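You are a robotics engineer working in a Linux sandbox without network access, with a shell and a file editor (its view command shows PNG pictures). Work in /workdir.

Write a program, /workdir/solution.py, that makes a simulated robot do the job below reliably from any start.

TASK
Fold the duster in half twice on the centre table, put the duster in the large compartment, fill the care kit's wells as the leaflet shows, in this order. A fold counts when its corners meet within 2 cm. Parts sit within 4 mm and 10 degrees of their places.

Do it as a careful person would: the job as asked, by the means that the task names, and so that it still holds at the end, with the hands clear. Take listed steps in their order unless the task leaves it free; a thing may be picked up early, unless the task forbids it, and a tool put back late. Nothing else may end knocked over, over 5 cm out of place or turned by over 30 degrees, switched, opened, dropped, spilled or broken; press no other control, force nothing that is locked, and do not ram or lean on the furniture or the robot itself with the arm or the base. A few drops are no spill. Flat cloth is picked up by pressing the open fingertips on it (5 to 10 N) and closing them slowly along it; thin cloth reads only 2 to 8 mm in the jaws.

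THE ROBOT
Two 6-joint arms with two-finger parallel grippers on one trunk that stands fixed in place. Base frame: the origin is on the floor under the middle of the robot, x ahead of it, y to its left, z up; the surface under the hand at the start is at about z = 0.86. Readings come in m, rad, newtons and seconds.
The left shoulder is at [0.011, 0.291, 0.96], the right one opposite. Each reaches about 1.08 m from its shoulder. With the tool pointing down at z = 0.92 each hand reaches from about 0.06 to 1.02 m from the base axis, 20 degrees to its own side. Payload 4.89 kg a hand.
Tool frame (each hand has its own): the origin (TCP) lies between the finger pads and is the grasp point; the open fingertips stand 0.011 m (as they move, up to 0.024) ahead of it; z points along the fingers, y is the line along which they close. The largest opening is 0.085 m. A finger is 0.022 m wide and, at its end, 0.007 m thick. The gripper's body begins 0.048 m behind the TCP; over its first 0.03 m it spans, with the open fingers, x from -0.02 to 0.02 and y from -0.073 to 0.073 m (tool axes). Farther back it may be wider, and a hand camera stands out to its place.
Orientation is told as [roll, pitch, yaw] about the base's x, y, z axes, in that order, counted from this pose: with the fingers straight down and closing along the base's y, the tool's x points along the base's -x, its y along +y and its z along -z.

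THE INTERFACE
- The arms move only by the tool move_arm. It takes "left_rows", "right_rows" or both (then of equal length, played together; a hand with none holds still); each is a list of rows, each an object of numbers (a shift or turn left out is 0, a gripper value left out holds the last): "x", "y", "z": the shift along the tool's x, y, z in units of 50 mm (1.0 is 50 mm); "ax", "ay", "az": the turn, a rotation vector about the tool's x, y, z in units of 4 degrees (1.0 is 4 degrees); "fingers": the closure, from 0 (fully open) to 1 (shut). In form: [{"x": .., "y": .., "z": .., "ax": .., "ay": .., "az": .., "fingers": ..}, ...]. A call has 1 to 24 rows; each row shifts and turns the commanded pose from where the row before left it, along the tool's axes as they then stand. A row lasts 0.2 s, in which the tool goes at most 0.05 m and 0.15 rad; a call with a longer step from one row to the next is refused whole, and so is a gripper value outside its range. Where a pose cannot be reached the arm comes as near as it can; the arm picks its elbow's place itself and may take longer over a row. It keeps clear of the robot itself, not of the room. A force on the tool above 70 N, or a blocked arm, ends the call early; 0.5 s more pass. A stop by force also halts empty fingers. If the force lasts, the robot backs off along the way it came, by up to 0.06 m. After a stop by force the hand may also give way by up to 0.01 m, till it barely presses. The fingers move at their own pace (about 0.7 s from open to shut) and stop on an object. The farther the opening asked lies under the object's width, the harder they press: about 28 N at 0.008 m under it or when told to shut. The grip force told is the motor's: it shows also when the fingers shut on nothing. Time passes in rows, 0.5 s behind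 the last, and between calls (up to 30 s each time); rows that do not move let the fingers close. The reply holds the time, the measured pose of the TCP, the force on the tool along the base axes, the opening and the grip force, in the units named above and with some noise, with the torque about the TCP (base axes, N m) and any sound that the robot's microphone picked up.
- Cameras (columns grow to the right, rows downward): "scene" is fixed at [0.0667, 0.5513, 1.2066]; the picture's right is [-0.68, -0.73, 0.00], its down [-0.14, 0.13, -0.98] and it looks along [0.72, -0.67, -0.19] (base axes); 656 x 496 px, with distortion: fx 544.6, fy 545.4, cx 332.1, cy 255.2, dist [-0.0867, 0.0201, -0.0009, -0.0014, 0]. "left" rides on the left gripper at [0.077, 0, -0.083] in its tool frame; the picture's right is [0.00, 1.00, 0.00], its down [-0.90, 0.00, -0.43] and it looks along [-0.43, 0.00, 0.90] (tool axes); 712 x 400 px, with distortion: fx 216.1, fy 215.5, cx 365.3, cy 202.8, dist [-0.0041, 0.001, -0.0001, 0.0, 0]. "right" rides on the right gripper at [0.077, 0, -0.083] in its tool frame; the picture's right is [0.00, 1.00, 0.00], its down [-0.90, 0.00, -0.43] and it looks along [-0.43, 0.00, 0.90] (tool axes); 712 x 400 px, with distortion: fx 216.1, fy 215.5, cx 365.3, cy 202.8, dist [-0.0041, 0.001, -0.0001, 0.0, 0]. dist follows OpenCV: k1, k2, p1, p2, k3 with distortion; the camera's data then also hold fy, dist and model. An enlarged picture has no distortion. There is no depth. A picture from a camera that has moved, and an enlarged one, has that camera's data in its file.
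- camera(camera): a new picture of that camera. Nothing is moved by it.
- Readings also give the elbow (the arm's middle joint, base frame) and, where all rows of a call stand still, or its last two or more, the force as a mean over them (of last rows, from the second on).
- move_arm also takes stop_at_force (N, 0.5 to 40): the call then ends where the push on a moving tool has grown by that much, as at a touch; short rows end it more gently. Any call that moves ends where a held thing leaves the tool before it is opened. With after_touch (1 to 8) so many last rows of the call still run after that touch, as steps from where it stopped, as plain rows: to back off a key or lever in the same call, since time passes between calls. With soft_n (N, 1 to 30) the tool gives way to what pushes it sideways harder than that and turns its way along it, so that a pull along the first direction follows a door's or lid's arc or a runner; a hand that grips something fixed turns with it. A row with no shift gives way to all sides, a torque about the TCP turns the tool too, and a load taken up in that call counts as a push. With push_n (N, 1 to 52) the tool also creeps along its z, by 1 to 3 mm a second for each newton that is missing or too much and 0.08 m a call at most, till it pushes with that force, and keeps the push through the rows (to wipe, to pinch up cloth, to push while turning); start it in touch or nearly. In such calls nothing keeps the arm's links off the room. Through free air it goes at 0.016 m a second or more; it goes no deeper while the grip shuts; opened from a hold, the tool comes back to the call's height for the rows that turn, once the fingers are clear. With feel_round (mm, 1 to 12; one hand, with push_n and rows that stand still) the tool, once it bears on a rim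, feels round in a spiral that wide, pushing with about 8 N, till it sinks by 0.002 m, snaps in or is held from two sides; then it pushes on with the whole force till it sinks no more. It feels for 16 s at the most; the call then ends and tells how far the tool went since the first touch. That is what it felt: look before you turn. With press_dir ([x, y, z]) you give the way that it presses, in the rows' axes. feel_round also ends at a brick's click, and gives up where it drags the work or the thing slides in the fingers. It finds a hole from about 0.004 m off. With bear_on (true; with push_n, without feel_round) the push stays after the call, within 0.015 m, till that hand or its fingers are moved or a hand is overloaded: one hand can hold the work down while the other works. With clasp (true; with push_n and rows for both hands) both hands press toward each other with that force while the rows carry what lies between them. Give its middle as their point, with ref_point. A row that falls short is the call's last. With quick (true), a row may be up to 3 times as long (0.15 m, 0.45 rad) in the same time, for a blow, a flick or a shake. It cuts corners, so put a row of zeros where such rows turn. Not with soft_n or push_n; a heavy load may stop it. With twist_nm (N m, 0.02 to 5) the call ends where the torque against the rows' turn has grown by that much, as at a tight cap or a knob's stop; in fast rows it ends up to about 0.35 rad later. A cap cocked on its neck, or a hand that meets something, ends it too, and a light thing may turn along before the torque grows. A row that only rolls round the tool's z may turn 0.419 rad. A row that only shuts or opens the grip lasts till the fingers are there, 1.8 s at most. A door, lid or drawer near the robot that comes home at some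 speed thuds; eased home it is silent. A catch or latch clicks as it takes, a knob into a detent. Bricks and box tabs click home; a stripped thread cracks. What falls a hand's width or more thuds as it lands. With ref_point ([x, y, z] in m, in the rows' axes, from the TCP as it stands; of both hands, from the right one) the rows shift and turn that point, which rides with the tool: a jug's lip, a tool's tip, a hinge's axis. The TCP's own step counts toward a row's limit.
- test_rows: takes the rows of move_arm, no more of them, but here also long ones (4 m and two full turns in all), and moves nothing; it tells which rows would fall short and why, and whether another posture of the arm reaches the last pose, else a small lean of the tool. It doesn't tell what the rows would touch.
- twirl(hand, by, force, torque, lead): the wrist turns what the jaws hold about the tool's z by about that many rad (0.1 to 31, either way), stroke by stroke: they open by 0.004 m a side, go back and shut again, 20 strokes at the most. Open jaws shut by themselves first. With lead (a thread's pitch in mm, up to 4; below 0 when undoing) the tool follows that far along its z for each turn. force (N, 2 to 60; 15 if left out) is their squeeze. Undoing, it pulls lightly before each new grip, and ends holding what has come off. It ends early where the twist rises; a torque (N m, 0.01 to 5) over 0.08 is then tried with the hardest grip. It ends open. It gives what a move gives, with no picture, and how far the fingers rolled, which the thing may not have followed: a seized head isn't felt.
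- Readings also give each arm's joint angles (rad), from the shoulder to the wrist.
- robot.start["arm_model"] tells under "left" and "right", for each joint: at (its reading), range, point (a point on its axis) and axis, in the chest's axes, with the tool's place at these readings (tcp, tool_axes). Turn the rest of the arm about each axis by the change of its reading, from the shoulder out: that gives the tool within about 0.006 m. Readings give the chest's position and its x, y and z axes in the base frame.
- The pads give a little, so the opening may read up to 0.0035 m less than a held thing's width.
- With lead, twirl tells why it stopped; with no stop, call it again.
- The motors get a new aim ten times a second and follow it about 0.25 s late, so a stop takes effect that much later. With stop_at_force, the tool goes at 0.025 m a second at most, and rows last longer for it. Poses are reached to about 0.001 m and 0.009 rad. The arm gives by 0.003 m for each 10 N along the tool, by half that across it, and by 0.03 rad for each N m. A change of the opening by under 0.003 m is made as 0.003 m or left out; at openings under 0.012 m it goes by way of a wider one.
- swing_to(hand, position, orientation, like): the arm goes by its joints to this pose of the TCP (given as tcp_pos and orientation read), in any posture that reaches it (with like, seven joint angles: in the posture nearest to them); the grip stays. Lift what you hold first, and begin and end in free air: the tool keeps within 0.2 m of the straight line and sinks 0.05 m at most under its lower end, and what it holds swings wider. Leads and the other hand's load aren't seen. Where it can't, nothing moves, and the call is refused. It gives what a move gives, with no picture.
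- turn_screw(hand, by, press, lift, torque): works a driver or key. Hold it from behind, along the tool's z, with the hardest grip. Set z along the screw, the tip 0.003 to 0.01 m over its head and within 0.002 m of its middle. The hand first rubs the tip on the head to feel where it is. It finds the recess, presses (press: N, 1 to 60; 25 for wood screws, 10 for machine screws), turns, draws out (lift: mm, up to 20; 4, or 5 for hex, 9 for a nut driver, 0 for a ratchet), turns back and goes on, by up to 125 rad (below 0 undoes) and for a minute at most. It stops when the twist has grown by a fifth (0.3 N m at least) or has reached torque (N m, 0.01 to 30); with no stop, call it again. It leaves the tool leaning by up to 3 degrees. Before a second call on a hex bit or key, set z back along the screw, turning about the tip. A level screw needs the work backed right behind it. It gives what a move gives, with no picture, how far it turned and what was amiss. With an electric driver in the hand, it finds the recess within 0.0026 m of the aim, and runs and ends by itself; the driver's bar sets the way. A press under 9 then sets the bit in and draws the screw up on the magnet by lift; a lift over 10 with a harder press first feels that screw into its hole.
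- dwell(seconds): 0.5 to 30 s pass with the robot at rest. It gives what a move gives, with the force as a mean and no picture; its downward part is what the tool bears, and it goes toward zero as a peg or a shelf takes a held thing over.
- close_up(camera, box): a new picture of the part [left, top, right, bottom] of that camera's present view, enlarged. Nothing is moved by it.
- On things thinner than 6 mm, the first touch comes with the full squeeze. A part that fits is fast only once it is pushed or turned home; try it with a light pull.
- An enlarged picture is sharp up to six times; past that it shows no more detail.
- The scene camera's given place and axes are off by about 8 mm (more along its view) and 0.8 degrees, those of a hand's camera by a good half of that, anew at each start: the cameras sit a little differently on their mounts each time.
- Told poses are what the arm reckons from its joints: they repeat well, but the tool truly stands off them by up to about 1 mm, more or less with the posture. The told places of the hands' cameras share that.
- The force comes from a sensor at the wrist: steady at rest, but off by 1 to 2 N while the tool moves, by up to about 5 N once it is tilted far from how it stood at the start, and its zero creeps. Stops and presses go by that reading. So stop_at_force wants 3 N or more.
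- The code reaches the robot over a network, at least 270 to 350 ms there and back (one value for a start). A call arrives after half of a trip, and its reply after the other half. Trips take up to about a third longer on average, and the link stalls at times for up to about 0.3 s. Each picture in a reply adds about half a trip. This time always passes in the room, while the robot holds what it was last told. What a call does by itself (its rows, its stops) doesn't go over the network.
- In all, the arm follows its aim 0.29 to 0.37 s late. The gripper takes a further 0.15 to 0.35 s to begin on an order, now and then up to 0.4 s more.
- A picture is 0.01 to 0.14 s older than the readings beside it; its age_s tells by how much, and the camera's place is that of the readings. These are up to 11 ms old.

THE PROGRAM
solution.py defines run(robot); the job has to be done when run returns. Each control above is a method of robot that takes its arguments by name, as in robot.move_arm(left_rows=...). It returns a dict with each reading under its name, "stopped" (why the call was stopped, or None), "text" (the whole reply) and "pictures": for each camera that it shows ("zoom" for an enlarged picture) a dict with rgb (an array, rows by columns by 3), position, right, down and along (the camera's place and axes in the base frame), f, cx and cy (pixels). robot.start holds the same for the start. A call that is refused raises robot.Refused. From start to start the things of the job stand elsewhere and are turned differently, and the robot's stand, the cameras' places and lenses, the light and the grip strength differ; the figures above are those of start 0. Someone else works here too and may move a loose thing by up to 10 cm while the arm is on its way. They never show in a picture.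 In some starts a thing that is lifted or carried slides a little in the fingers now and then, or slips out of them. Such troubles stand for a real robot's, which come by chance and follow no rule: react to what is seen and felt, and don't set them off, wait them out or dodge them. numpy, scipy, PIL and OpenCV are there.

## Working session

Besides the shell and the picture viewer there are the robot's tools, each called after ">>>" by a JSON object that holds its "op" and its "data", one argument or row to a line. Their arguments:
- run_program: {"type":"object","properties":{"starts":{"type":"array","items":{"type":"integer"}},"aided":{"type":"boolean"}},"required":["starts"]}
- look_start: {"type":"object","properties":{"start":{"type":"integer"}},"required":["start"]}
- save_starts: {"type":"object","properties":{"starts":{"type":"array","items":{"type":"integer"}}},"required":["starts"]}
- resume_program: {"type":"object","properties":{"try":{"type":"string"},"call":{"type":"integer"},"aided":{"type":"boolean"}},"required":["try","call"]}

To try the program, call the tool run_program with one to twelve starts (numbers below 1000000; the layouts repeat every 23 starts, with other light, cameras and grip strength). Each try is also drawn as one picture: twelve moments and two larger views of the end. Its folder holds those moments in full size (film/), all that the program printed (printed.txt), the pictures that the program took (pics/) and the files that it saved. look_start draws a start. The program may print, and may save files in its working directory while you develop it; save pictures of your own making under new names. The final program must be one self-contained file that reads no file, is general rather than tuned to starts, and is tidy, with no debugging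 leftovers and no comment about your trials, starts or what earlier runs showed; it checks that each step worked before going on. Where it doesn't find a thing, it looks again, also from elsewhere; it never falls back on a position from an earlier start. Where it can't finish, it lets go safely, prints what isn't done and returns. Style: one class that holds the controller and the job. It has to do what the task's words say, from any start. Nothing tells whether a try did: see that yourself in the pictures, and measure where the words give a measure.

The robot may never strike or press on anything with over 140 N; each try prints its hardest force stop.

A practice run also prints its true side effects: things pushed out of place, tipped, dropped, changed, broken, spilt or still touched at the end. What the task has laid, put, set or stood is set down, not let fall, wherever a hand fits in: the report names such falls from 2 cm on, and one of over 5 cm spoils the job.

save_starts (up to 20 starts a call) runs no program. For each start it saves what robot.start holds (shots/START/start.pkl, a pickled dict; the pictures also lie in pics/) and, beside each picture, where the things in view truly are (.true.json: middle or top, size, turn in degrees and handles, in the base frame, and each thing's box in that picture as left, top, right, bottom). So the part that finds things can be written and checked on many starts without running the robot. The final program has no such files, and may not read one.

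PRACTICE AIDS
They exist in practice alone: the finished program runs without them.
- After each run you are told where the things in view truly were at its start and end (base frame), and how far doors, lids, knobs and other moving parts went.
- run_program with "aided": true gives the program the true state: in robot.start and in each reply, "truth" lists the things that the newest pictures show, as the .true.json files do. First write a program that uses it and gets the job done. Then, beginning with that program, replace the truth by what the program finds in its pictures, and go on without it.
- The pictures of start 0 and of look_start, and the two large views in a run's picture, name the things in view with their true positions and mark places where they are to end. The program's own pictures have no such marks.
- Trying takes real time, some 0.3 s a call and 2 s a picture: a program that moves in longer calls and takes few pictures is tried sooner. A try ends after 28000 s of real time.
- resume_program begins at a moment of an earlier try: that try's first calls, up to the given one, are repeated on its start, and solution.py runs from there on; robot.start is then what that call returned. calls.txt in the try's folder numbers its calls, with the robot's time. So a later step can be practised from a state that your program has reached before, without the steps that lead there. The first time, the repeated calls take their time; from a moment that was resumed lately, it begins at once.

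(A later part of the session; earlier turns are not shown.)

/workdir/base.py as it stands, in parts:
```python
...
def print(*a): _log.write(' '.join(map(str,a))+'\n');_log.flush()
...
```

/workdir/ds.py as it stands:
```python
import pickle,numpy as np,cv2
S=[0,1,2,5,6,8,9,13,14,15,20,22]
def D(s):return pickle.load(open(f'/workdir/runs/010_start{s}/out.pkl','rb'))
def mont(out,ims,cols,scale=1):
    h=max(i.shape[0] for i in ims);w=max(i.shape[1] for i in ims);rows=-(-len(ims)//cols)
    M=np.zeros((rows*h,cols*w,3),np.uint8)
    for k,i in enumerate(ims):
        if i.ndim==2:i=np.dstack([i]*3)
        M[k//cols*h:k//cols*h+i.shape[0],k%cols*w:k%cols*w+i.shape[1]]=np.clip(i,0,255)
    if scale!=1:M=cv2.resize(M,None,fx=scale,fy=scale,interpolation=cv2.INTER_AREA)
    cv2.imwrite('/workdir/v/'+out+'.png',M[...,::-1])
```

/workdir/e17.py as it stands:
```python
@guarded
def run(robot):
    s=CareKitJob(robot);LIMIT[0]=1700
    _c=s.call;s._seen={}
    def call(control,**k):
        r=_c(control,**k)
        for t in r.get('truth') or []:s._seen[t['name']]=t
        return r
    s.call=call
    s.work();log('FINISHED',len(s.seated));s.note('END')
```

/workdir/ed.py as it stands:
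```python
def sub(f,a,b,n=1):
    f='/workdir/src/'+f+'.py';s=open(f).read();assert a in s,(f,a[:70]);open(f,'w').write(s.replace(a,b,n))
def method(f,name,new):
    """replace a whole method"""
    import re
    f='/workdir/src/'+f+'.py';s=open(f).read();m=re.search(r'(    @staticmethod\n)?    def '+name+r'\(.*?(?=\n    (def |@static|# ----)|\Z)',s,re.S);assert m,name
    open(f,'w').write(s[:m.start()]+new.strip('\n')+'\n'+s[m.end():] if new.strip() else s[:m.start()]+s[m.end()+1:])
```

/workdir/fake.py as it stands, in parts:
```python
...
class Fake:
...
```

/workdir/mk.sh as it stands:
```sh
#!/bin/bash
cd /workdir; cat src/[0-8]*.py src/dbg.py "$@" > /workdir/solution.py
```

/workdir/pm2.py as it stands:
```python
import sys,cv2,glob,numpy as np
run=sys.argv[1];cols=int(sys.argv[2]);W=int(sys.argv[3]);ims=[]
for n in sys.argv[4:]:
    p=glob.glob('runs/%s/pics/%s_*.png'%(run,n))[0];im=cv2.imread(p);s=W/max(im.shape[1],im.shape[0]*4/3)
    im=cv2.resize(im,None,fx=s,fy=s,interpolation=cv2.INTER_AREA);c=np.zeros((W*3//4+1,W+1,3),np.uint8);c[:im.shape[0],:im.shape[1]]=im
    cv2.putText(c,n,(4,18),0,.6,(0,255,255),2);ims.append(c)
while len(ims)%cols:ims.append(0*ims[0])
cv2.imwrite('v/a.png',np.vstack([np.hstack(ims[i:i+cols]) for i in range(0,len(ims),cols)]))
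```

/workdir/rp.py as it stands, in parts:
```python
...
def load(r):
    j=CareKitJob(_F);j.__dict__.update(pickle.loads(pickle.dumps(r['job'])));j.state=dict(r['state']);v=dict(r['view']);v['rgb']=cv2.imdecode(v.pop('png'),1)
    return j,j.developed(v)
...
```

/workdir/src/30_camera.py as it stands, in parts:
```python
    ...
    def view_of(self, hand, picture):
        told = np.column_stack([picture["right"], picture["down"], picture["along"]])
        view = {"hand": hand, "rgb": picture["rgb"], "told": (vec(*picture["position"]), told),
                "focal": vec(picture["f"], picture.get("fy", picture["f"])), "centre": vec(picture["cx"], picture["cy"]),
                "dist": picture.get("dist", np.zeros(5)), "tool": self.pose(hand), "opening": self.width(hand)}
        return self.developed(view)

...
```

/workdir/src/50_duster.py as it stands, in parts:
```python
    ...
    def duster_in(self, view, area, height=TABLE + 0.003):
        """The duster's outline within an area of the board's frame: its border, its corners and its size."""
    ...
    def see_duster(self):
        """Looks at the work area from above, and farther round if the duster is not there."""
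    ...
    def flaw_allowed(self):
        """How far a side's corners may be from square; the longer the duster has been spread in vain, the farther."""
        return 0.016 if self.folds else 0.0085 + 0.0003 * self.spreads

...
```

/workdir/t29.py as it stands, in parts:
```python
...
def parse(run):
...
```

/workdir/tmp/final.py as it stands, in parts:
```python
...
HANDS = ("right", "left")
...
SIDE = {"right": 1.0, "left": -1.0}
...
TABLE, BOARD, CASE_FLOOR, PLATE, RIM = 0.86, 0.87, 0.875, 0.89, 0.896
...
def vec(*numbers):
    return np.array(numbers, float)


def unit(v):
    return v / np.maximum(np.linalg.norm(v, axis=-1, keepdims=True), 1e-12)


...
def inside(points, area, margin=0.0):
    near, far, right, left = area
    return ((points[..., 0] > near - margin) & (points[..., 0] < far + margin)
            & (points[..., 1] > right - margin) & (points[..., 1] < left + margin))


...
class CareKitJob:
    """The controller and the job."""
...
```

```bash
cd /workdir && sed -n 1,135p src/30_camera.py; sed -n 1,40p src/20_motion.py
```

```text
    # ---- cameras ----

    def view_of(self, hand, picture):
        told = np.column_stack([picture["right"], picture["down"], picture["along"]])
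        view = {"hand": hand, "rgb": picture["rgb"], "told": (vec(*picture["position"]), told),
                "focal": vec(picture["f"], picture.get("fy", picture["f"])), "centre": vec(picture["cx"], picture["cy"]),
                "dist": picture.get("dist", np.zeros(5)), "tool": self.pose(hand), "opening": self.width(hand)}
        return self.developed(view)

    @staticmethod
    def mounted(view, mount):
        """A view whose told camera pose is corrected by a shift and a turn in the camera's own axes."""
        position, axes = view["told"]
        return {**view, "position": position + axes @ mount[:3], "axes": axes @ turn(mount[3:])}

    def developed(self, view):
        """Adds the corrected pose, balanced colours and the mask of what the fingers leave free."""
        view = self.mounted(view, self.mount[view["hand"]])
        white = self.white[view["hand"]]
        colours = cv2.GaussianBlur((view["rgb"] / (170.0 if white is None else white)).astype(np.float32), (0, 0), 0.8)
        hsv = cv2.cvtColor(colours, cv2.COLOR_RGB2HSV)
        hsv[..., 0] = (hsv[..., 0] + 30) % 360 - 30
        free = np.ones(colours.shape[:2], np.float32)
        point, axes = view["tool"]
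        tips, links = self.finger_balls(view["opening"]), self.hand_balls(view["opening"])[:16]
        for balls, side in itertools.product((tips, links), (-1, 1)):
            cloud = (balls[:, None, :3] + (balls[:, None, 3:] + 0.0015) * CORNERS)[side * balls[:, 1] > 0].reshape(-1, 3)
            self.blank(free, view, point + cloud @ axes.T)
        return {**view, "colours": colours, "tones": np.log(colours + 0.25), "hsv": hsv, "free": free, "likeness": {}}

    @staticmethod
    def blank(mask, view, cloud):
        cv2.fillConvexPoly(mask, cv2.convexHull(np.clip(project(view, cloud), -5000, 5000).astype(np.int32)), 0)

    def picture(self, hand):
        return self.view_of(hand, self.call("camera", camera=hand)["pictures"][hand])

    def close_up(self, hand, points):
        """An enlarged view of the space that the given points span."""
        lens = self.robot.start["pictures"][hand]
        point, axes = self.pose(hand)
        now = self.mounted({"told": (point + axes @ CAMERA_MOUNT, axes @ CAMERA_AXES), "focal": lens["f"],
                            "centre": vec(lens["cx"], lens["cy"]), "dist": np.zeros(5)}, self.mount[hand])
        pixels = project(now, np.reshape(points, (-1, 3)))
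        size = vec(*lens["rgb"].shape[1::-1])
        half = np.minimum(np.maximum(np.ptp(pixels, axis=0) / 2, size / 12), size / 2)
        middle = np.clip((pixels.min(0) + pixels.max(0)) / 2, half, size - half)
        box = [int(round(edge)) for edge in (*(middle - half), *(middle + half))]
        return self.view_of(hand, self.call("close_up", camera=hand, box=box)["pictures"]["zoom"])

    def viewpoint(self, hand, target, distance, axes=TOOL_DOWN, alone=False):
        """A free pose, leant as little as can be from the given axes, that has the target in clear sight."""
        leant, _ = self.leanings(axes)
        for further in (0.0, 0.04, 0.08, 0.14):
            points = target - leant @ ((distance + further) * CLEAR_SIGHT + CAMERA_MOUNT)
            good = self.reachable(hand, points, leant, STRETCH - 0.005)
            good &= self.clearance(hand, points, leant, FULL_OPENING) > 0.02
            good &= alone | (self.apart_from_other(hand, points, leant) > 0.02)
            if good.any():
                return points[np.argmax(good)], leant[np.argmax(good)]
        raise Trouble("no place to look from")

    def look(self, hand, target, distance, extent, axes=TOOL_DOWN):
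        """Brings a camera to bear on a box (half sizes: extent) around the target and returns the view."""
        self.travel({hand: self.viewpoint(hand, target, distance, axes)}, FULL_OPENING if self.load[hand] is None else None)
        self.call("dwell", seconds=0.5)
        return self.close_up(hand, target + extent * CORNERS)

    # ---- finding the case ----

    def well(self, name):
        return placed(self.case, vec(*PARTS[name]["well"], CASE_FLOOR))

    def plate_middle(self):
        return placed(self.case, vec(0, (PLATE_AREA[2] + PLATE_AREA[3]) / 2, PLATE))

    def spot_case(self, view):
        """How well the dark case on its light board can be matched in a wide view, and its place and turn there."""
        step, area, half = 0.002, (0.35, 1.3, -0.9, 0.5), 0.23
        pixels = project(view, grid(area, step, RIM - 0.003))
        plan, shown = sample(view["tones"][..., 2], pixels), sample(view["free"], pixels) > 0.99
        plan[~shown] = plan[shown].mean()
        cells = grid((-half, half + step / 2, -half, half + step / 2), step, 0)
        best = -1.0, None
        for angle in np.radians(np.arange(-42, 43, 3)):
            local = cells @ turn(angle * UP)
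            dark = inside(local, CASE_AREA) - 0.5 * inside(local, PLATE_AREA)
            used = inside(local, CASE_AREA, 0.025) & ~inside(local, COMPARTMENT_AREA, -0.018)
            for name, part in PARTS.items():
                beside = np.linalg.norm(local[..., :2] - part["well"], axis=-1) - part["shape"][0][0]
                dark[beside < WELL_PLAY] = 1.0
                used &= (beside > 0.015) | (name not in self.seated)
            pattern = ((dark[used].mean() - dark) * used).astype(np.float32)
            weight = (used / used.sum()).astype(np.float32)
            spread = cv2.matchTemplate(plan ** 2, weight, cv2.TM_CCORR) - cv2.matchTemplate(plan, weight, cv2.TM_CCORR) ** 2
            fit = cv2.matchTemplate(plan, pattern, cv2.TM_CCORR) / (used.sum() * pattern[used].std() * np.sqrt(spread + 0.003))
            row, column = np.unravel_index(np.argmax(fit), fit.shape)
            if fit[row, column] > best[0]:
                best = fit[row, column], vec(area[0] + half + row * step, area[2] + half + column * step, angle)
        return best

    def plate_edges(self, eye):
        """Points on the free wells' rims and the plate's border as seen from an eye, the ways onto the plate, and weights."""
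        ring = np.array([heading(angle) for angle in np.arange(32) * np.pi / 16])
        pieces = [(vec(*part["well"], PLATE) + (part["shape"][0][0] + WELL_PLAY) * ring, ring, np.ones(len(ring)))
                  for name, part in PARTS.items() if name not in self.seated]
        near, far, right, left = PLATE_AREA
        corners = np.array([(near, right, PLATE), (far, right, PLATE), (far, left, PLATE), (near, left, PLATE)])
        for start, end in zip(corners, np.roll(corners, -1, 0)):
            inward = np.cross(UP, unit(end - start))
            line = np.linspace(start, end, 22)[1:-1] + (RIM - PLATE) * UP * ((eye - start) @ inward < 0)
            pieces.append((line, np.tile(inward, (len(line), 1)), np.full(len(line), 0.25)))
        return [np.concatenate(column) for column in zip(*pieces)]

    def fit_case(self, views, case, mount=None, reaches=(0.005, 0.002, 0.001), play=0.1):
        """Fits the case, and a camera's mount if one is given, to the plate's edges; also tells the share that fits."""
        guess = np.concatenate([case, [] if mount is None else mount])
        doubt = vec(play, play, 6 * play, *[0.015] * 3, *[0.025] * 3)[:len(guess)]

        def shown(view, values, points):
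            return project(view if mount is None else self.mounted(view, values[3:]), placed(values, points))

        def misses(values):
            return np.concatenate([weights * np.sum((shown(view, values, points) - edges) * normals, -1)
                                   for view, points, edges, normals, weights in seen] + [(values - guess) / doubt])

        values, masks = guess, [self.unhidden(view) for view in views]
        for reach in reaches:
            seen, count = [], 0
            for view, mask in zip(views, masks):
                points, inward, weights = self.plate_edges(in_frame(values, view["position"]))
                pixels = shown(view, values, points)
                normals = unit(shown(view, values, points + 1e-4 * np.cross(inward, UP)) - pixels)[:, ::-1] * vec(-1, 1)
                normals *= np.sign(np.sum(normals * (shown(view, values, points + 1e-4 * inward) - pixels), -1))[:, None]
                span = max(2.0, reach * pixels_per_metre(view, placed(values, points.mean(0))))

class CareKitJob:
    """The controller and the job."""

    def __init__(self, robot):
        self.robot = robot
        self.state = dict(robot.start)
        self.aim = {hand: self.pose(hand) for hand in HANDS}
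        self.mount = {hand: np.zeros(6) for hand in HANDS}
        self.fixtures = {"table": [(vec(1.0, 0.0, TABLE - 0.5), np.eye(3), vec(0.6, 2.0, 0.5))]}
        self.white = {hand: None for hand in HANDS}
        self.case = None
        self.bench = None
        self.board = None
        self.zone = None
        self.lining = 0.0
        self.seated = set()
        self.grip = None
        self.parts = {}
        self.load = {hand: None for hand in HANDS}
        self.folds = 0
        self.spreads = 0
        self.stowings = 0
        self.stowed = False
        self.failed = []
        self.balked = []
        self.dice = np.random.default_rng(0)

    # ---- readings and plain motion ----

    def call(self, control, **arguments):
        try:
            reply = getattr(self.robot, control)(**arguments)
        except self.robot.Refused as refusal:
            raise Trouble(f"a call was refused: {refusal}") from refusal
        self.state.update(reply)
        return reply

    def pose(self, hand):
        axes = Rotation.from_euler("xyz", self.state[hand + "_orientation"]).as_matrix() @ TOOL_DOWN
```

```bash
cd /workdir && cat > t36.py <<'EOF'
# corner flaws in the apex pictures of unaided runs (one corner at a time)
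from rp import *
import json
ims=[]
for run in sorted(glob.glob('runs/%s*'%sys.argv[1])):
    P=sorted(glob.glob(run+'/pics/*_zoom.json'));N=[int(p.split('/')[-1][:3]) for p in P];o=[]
    for p,n in zip(P,N):
        if n+1 in N or n-1 in N:
            k=json.load(open(p));rgb=cv2.imread(p[:-4]+'png')[...,::-1].copy()
            if not 1.0<k['position'][2]<1.15:continue
            j=CareKitJob(fake.Fake(0)) if not ims else j;hand='right' if n+1 in N else 'left'
            j.bench=vec(0,0,0);j.case=vec(5,5,0);j.unhidden=lambda v:np.ones(v['rgb'].shape[:2],np.float32)
            v=j.view_of(hand,dict(k,rgb=rgb));ray=unit(v['axes']@vec((356-k['cx'])/k['f'],(200-k['cy'])/k['f'],1));c=v['position']+ray*(TABLE-v['position'][2])/ray[2]
            area=c[0]-.085,c[0]+.085,c[1]-.085,c[1]+.085;d=j.duster_in(v,area)
            if d is None:continue
            b=d['border'];b=b[inside(b,area,-.004)];s=SIDE[hand];e=b[np.argmin(b[:,0]+s*b[:,1])].copy();fl=[]
            way,inward=vec(0,s,0),vec(1,0,0)
            for _ in range(4):
                S,T=(b-e)@way,(b-e)@inward;hem,side=T[(S>.018)&(S<.05)&(np.abs(T)<.04)],S[(T>.018)&(T<.055)&(np.abs(S)<.04)]
                if min(len(hem),len(side))<8:break
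                e+=np.median(hem)*inward+np.median(side)*way;fl=[np.linalg.norm(b-e,axis=1).min(),2*hem.std(),2*side.std()]
            o.append('%d:%s'%(n,'/'.join('%.1f'%(1000*x) for x in fl)));ims.append(0)
    print(run[-3:],' '.join(o))
EOF
python3 t36.py 035
```

```text
101 247:1.5/1.5/1.7 248:3.6/0.1/0.1 275:2.3/0.5/0.0 276:3.0/0.0/0.5
102 220:3.2/0.7/1.5 221:2.7/0.9/0.1 249:4.6/0.6/1.8 250:4.0/5.0/2.5
103 191:6.7/3.0/1.0 192:8.4/3.5/0.0 220:3.7/2.5/2.0 221:3.5/3.0/1.5
104 240:1.9/1.0/1.3 241:4.8/0.3/1.8 269:4.6/2.8/1.8 270:4.1/4.9/2.2
105 356:1.8/1.2/1.1 357:3.5/0.3/1.7 384:6.2/2.0/1.5 385:4.9/6.4/2.8
106 166:3.8/1.4/0.6 167:3.4/1.2/0.9 196:7.9/2.4/2.3 197:5.4/4.3/3.0
107 101:4.6/0.4/0.0 102:5.1/0.4/4.8 102:18.8/24.3/24.3 103:0.5/0.3/16.5 104:0.4/0.4/6.7 263:5.6/1.3/1.6 264:5.6/2.1/1.9 411:1.7/0.9/0.5 412:1.0/0.8/2.4 438:10.5/2.3/2.9 439:1.0/3.3/2.1 463:3.0/1.5/0.0 464:4.1/1.5/0.0
108 184:0.9/0.3/0.5 185:1.4/1.6/0.5 213:3.0/1.4/2.2 214:3.9/4.0/2.1
109 188:1.7/1.7/2.0 189:4.6/0.5/1.7 217:7.0/1.6/2.3 218:5.7/3.8/2.3
110 241:3.9/0.0/0.9 242:8.7/2.8/2.4 269:5.7/1.7/1.1 270:4.4/1.9/1.4
111 325:4.8/1.3/3.2 326:7.0/1.6/0.3 353:5.9/1.0/1.4 354:3.0/4.4/0.8
112 172:2.7/1.4/0.9 173:3.1/0.3/0.9 201:3.4/1.0/0.0 202:2.7/1.6/0.0
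```

```bash
cd /workdir && ls runs/035_start107/pics/*.png | sed 's/.*\///' | awk -F_ '$1>470 && $1<530' | tr '\n' ' '; python3 pm2.py 035_start107 3 500 472 $(ls runs/035_start107/pics/*zoom.png | sed 's/.*\///' | awk -F_ '$1>495 {print $1}' | head -2)
```

```text
472_zoom.png 480_zoom.png 484_zoom.png 490_right.png 493_right.png 501_zoom.png 504_zoom.png 507_zoom.png 510_zoom.png 513_zoom.png 516_zoom.png 519_zoom.png 522_zoom.png 526_zoom.png 529_zoom.png 
```

View /workdir/v/a.png

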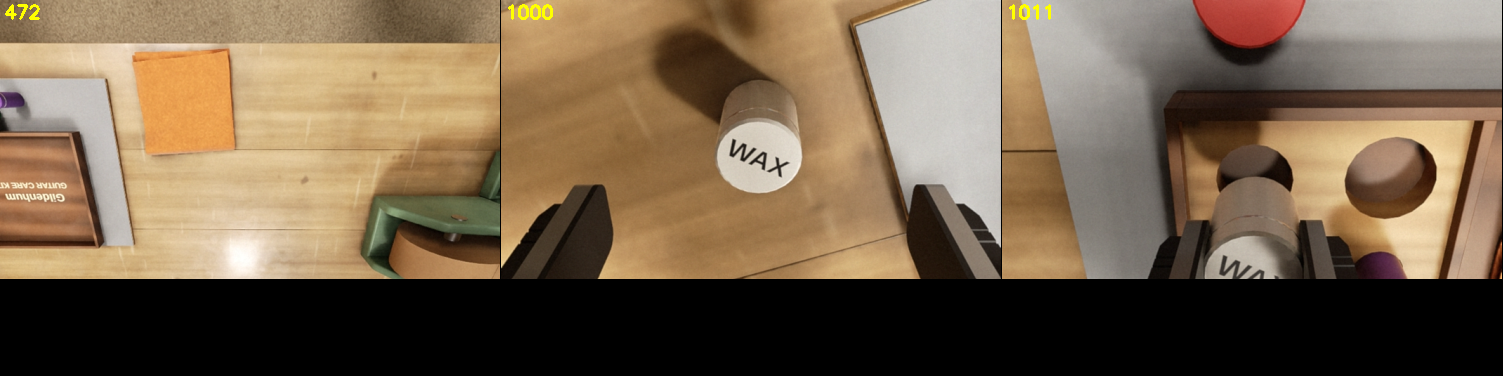

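```bash
cd /workdir && cp -r src src_v9 && cat > tmp/a.py <<'EOF'
from ed import sub
sub('50_duster','''    def flaw_allowed(self):
        """How far a side's corners may be from square; the longer the duster has been spread in vain, the farther."""
        return 0.016 if self.folds else 0.0085 + 0.0003 * self.spreads
''','''    def lenience(self):
        """By how much more a corner may be flawed: a second layer blurs the outline, and a long struggle asks for less."""
        return 0.008 if self.folds else 0.0004 * max(self.rounds - ROUNDS / 2, 0)
''')
sub('50_duster','if flaw < self.flaw_allowed() and abs(','if flaw < ROUGH_FLAW + self.lenience() and abs(')
sub('50_duster','''        if flaw > self.flaw_allowed() or abs(short) > 0.016 or np.abs(ahead - 0.018).max() > 0.023 or ahead.mean() > 0.028:
''','''        doubled = max(map(self.width, HANDS)) > ONE_LAYER + self.lenience() / 3
        astray = abs(short) > 0.016 or np.abs(ahead - 0.018).max() > 0.023 or ahead.mean() > 0.028
        log("verdict", doubled, astray, flaw > FINE_FLAW + self.lenience())
        if doubled or astray or flaw > FINE_FLAW + self.lenience():
''')
sub('50_duster','''        """Clamps a side, drags the duster out behind it, and brings it back onto the trailing side; tells whether it did."""
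''','''        """Clamps a side, drags the duster out behind it, and brings it back onto the trailing side; tells whether it did.

        If a corner is dog-eared, in the jaws or on the table, the duster is laid out flat again instead.
        """
''')
sub('50_duster','''        for _ in range(20):
            try:
                duster = self.see_duster()
''','''        while self.rounds < ROUNDS:
            self.rounds += 1
            try:
                duster = self.see_duster()
''')
sub('20_motion','''        self.spreads = 0
        self.stowings''','''        self.rounds = 0
        self.spreads = 0
        self.stowings''')
sub('00_head','''# The fingertips' way (ahead''','''# How far a corner may be from square as seen from afar and from close by, the most that the jaws read on one layer,
# and how many rounds of looking and handling the duster is given.
ROUGH_FLAW, FINE_FLAW, ONE_LAYER, ROUNDS = 0.0085, 0.0074, 0.00225, 48

# The fingertips' way (ahead''')
EOF
PYTHONPATH=.:$PYTHONPATH python3 tmp/a.py; grep -n "flaw_allowed" src/*; python3 pm2.py 035_start107 2 500 504 507; sed -n 1,60p fin.py
```

```text
# builds the final solution.py from src without the logging
import glob,re,ast,sys
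s=''.join(open(f).read() for f in sorted(glob.glob('/workdir/src/[0-8]*.py')))
s=''.join(l for l in s.splitlines(True) if not re.match(r'\s*(log|self\.note)\(',l))
s=s.replace(', "mask": mask, "colours": colours, "cells": cells}','}').replace('except Trouble as trouble:','except Trouble:')
s=s.replace('\n\nclass CareKitJob','\n\n\nclass CareKitJob').replace('\n\n\n\nclass','\n\n\nclass')
s=re.sub(r'(?<!\n)\n(    # ---- )',r'\n\n\1',s)
s=re.sub(r'(?<!\n)\n(def |class )',r'\n\n\n\1',s)
s=re.sub(r'(?<!\n)\n\n(def |class )',r'\n\n\n\1',s)
open(sys.argv[1] if sys.argv[1:] else '/workdir/solution.py','w').write(s)
T=ast.parse(s);names=[n.id for n in ast.walk(T) if isinstance(n,ast.Name) and isinstance(n.ctx,ast.Load)]+[n.attr for n in ast.walk(T) if isinstance(n,ast.Attribute) and isinstance(n.ctx,ast.Load)]
for n in ast.walk(T):
    if isinstance(n,ast.FunctionDef):
        if n.name not in names and n.name not in('run','__init__'):print('unused def',n.name)
        loads={m.id for m in ast.walk(n) if isinstance(m,ast.Name) and isinstance(m.ctx,ast.Load)}
        for m in ast.walk(n):
            if isinstance(m,ast.Name) and isinstance(m.ctx,ast.Store) and m.id not in loads and m.id!='_':print('unused local',n.name,m.id)
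            if isinstance(m,ast.arg) and m.arg not in loads and m.arg!='self':print('unused arg',n.name,m.arg)
for n in T.body:
    if isinstance(n,ast.Assign):
        for m in ast.walk(n):
            if isinstance(m,ast.Name) and isinstance(m.ctx,ast.Store) and m.id not in names:print('unused const',m.id)
defs={n.name for n in ast.walk(T) if isinstance(n,ast.FunctionDef)}|{n.attr for n in ast.walk(T) if isinstance(n,ast.Attribute) and isinstance(n.ctx,ast.Store)}
print('undefined self.:',{n.attr for n in ast.walk(T) if isinstance(n,ast.Attribute) and isinstance(n.value,ast.Name) and n.value.id=='self'}-defs)
print('attrs never read:',{n.attr for n in ast.walk(T) if isinstance(n,ast.Attribute) and isinstance(n.ctx,ast.Store)}-set(names))
L=s.splitlines();print(len(L),'lines; longest',max(map(len,L)),'over 130:',sum(len(l)>130 for l in L),'over 120:',sum(len(l)>120 for l in L),re.findall(r'\b(?:log|truth|open)\(',s.replace('np.log(','')))
```

View /workdir/v/a.png

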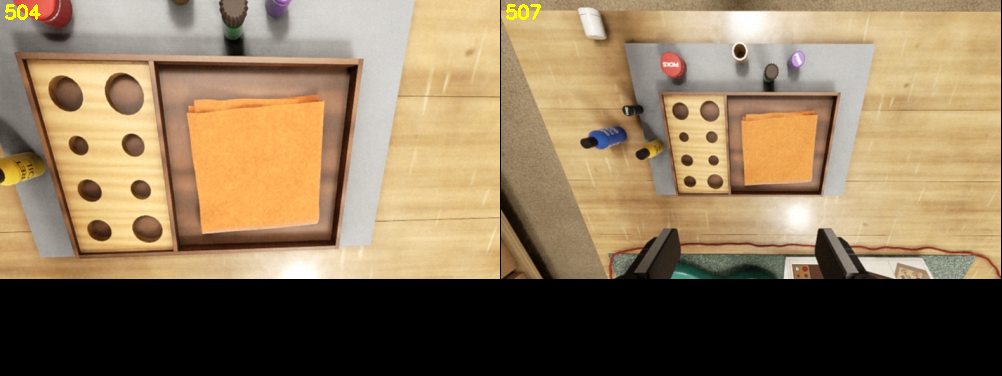

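```bash
cd /workdir && sed -e 's/LIMIT\[0\]=1700/LIMIT[0]=2200;s.fill_wells=lambda:None/' e17.py > e19.py && cat e19.py && ./mk.sh e19.py && python3 -c "import ast;ast.parse(open('solution.py').read())"
```

```text
@guarded
def run(robot):
    s=CareKitJob(robot);LIMIT[0]=2200;s.fill_wells=lambda:None
    _c=s.call;s._seen={}
    def call(control,**k):
        r=_c(control,**k)
        for t in r.get('truth') or []:s._seen[t['name']]=t
        return r
    s.call=call
    s.work();log('FINISHED',len(s.seated));s.note('END')
```

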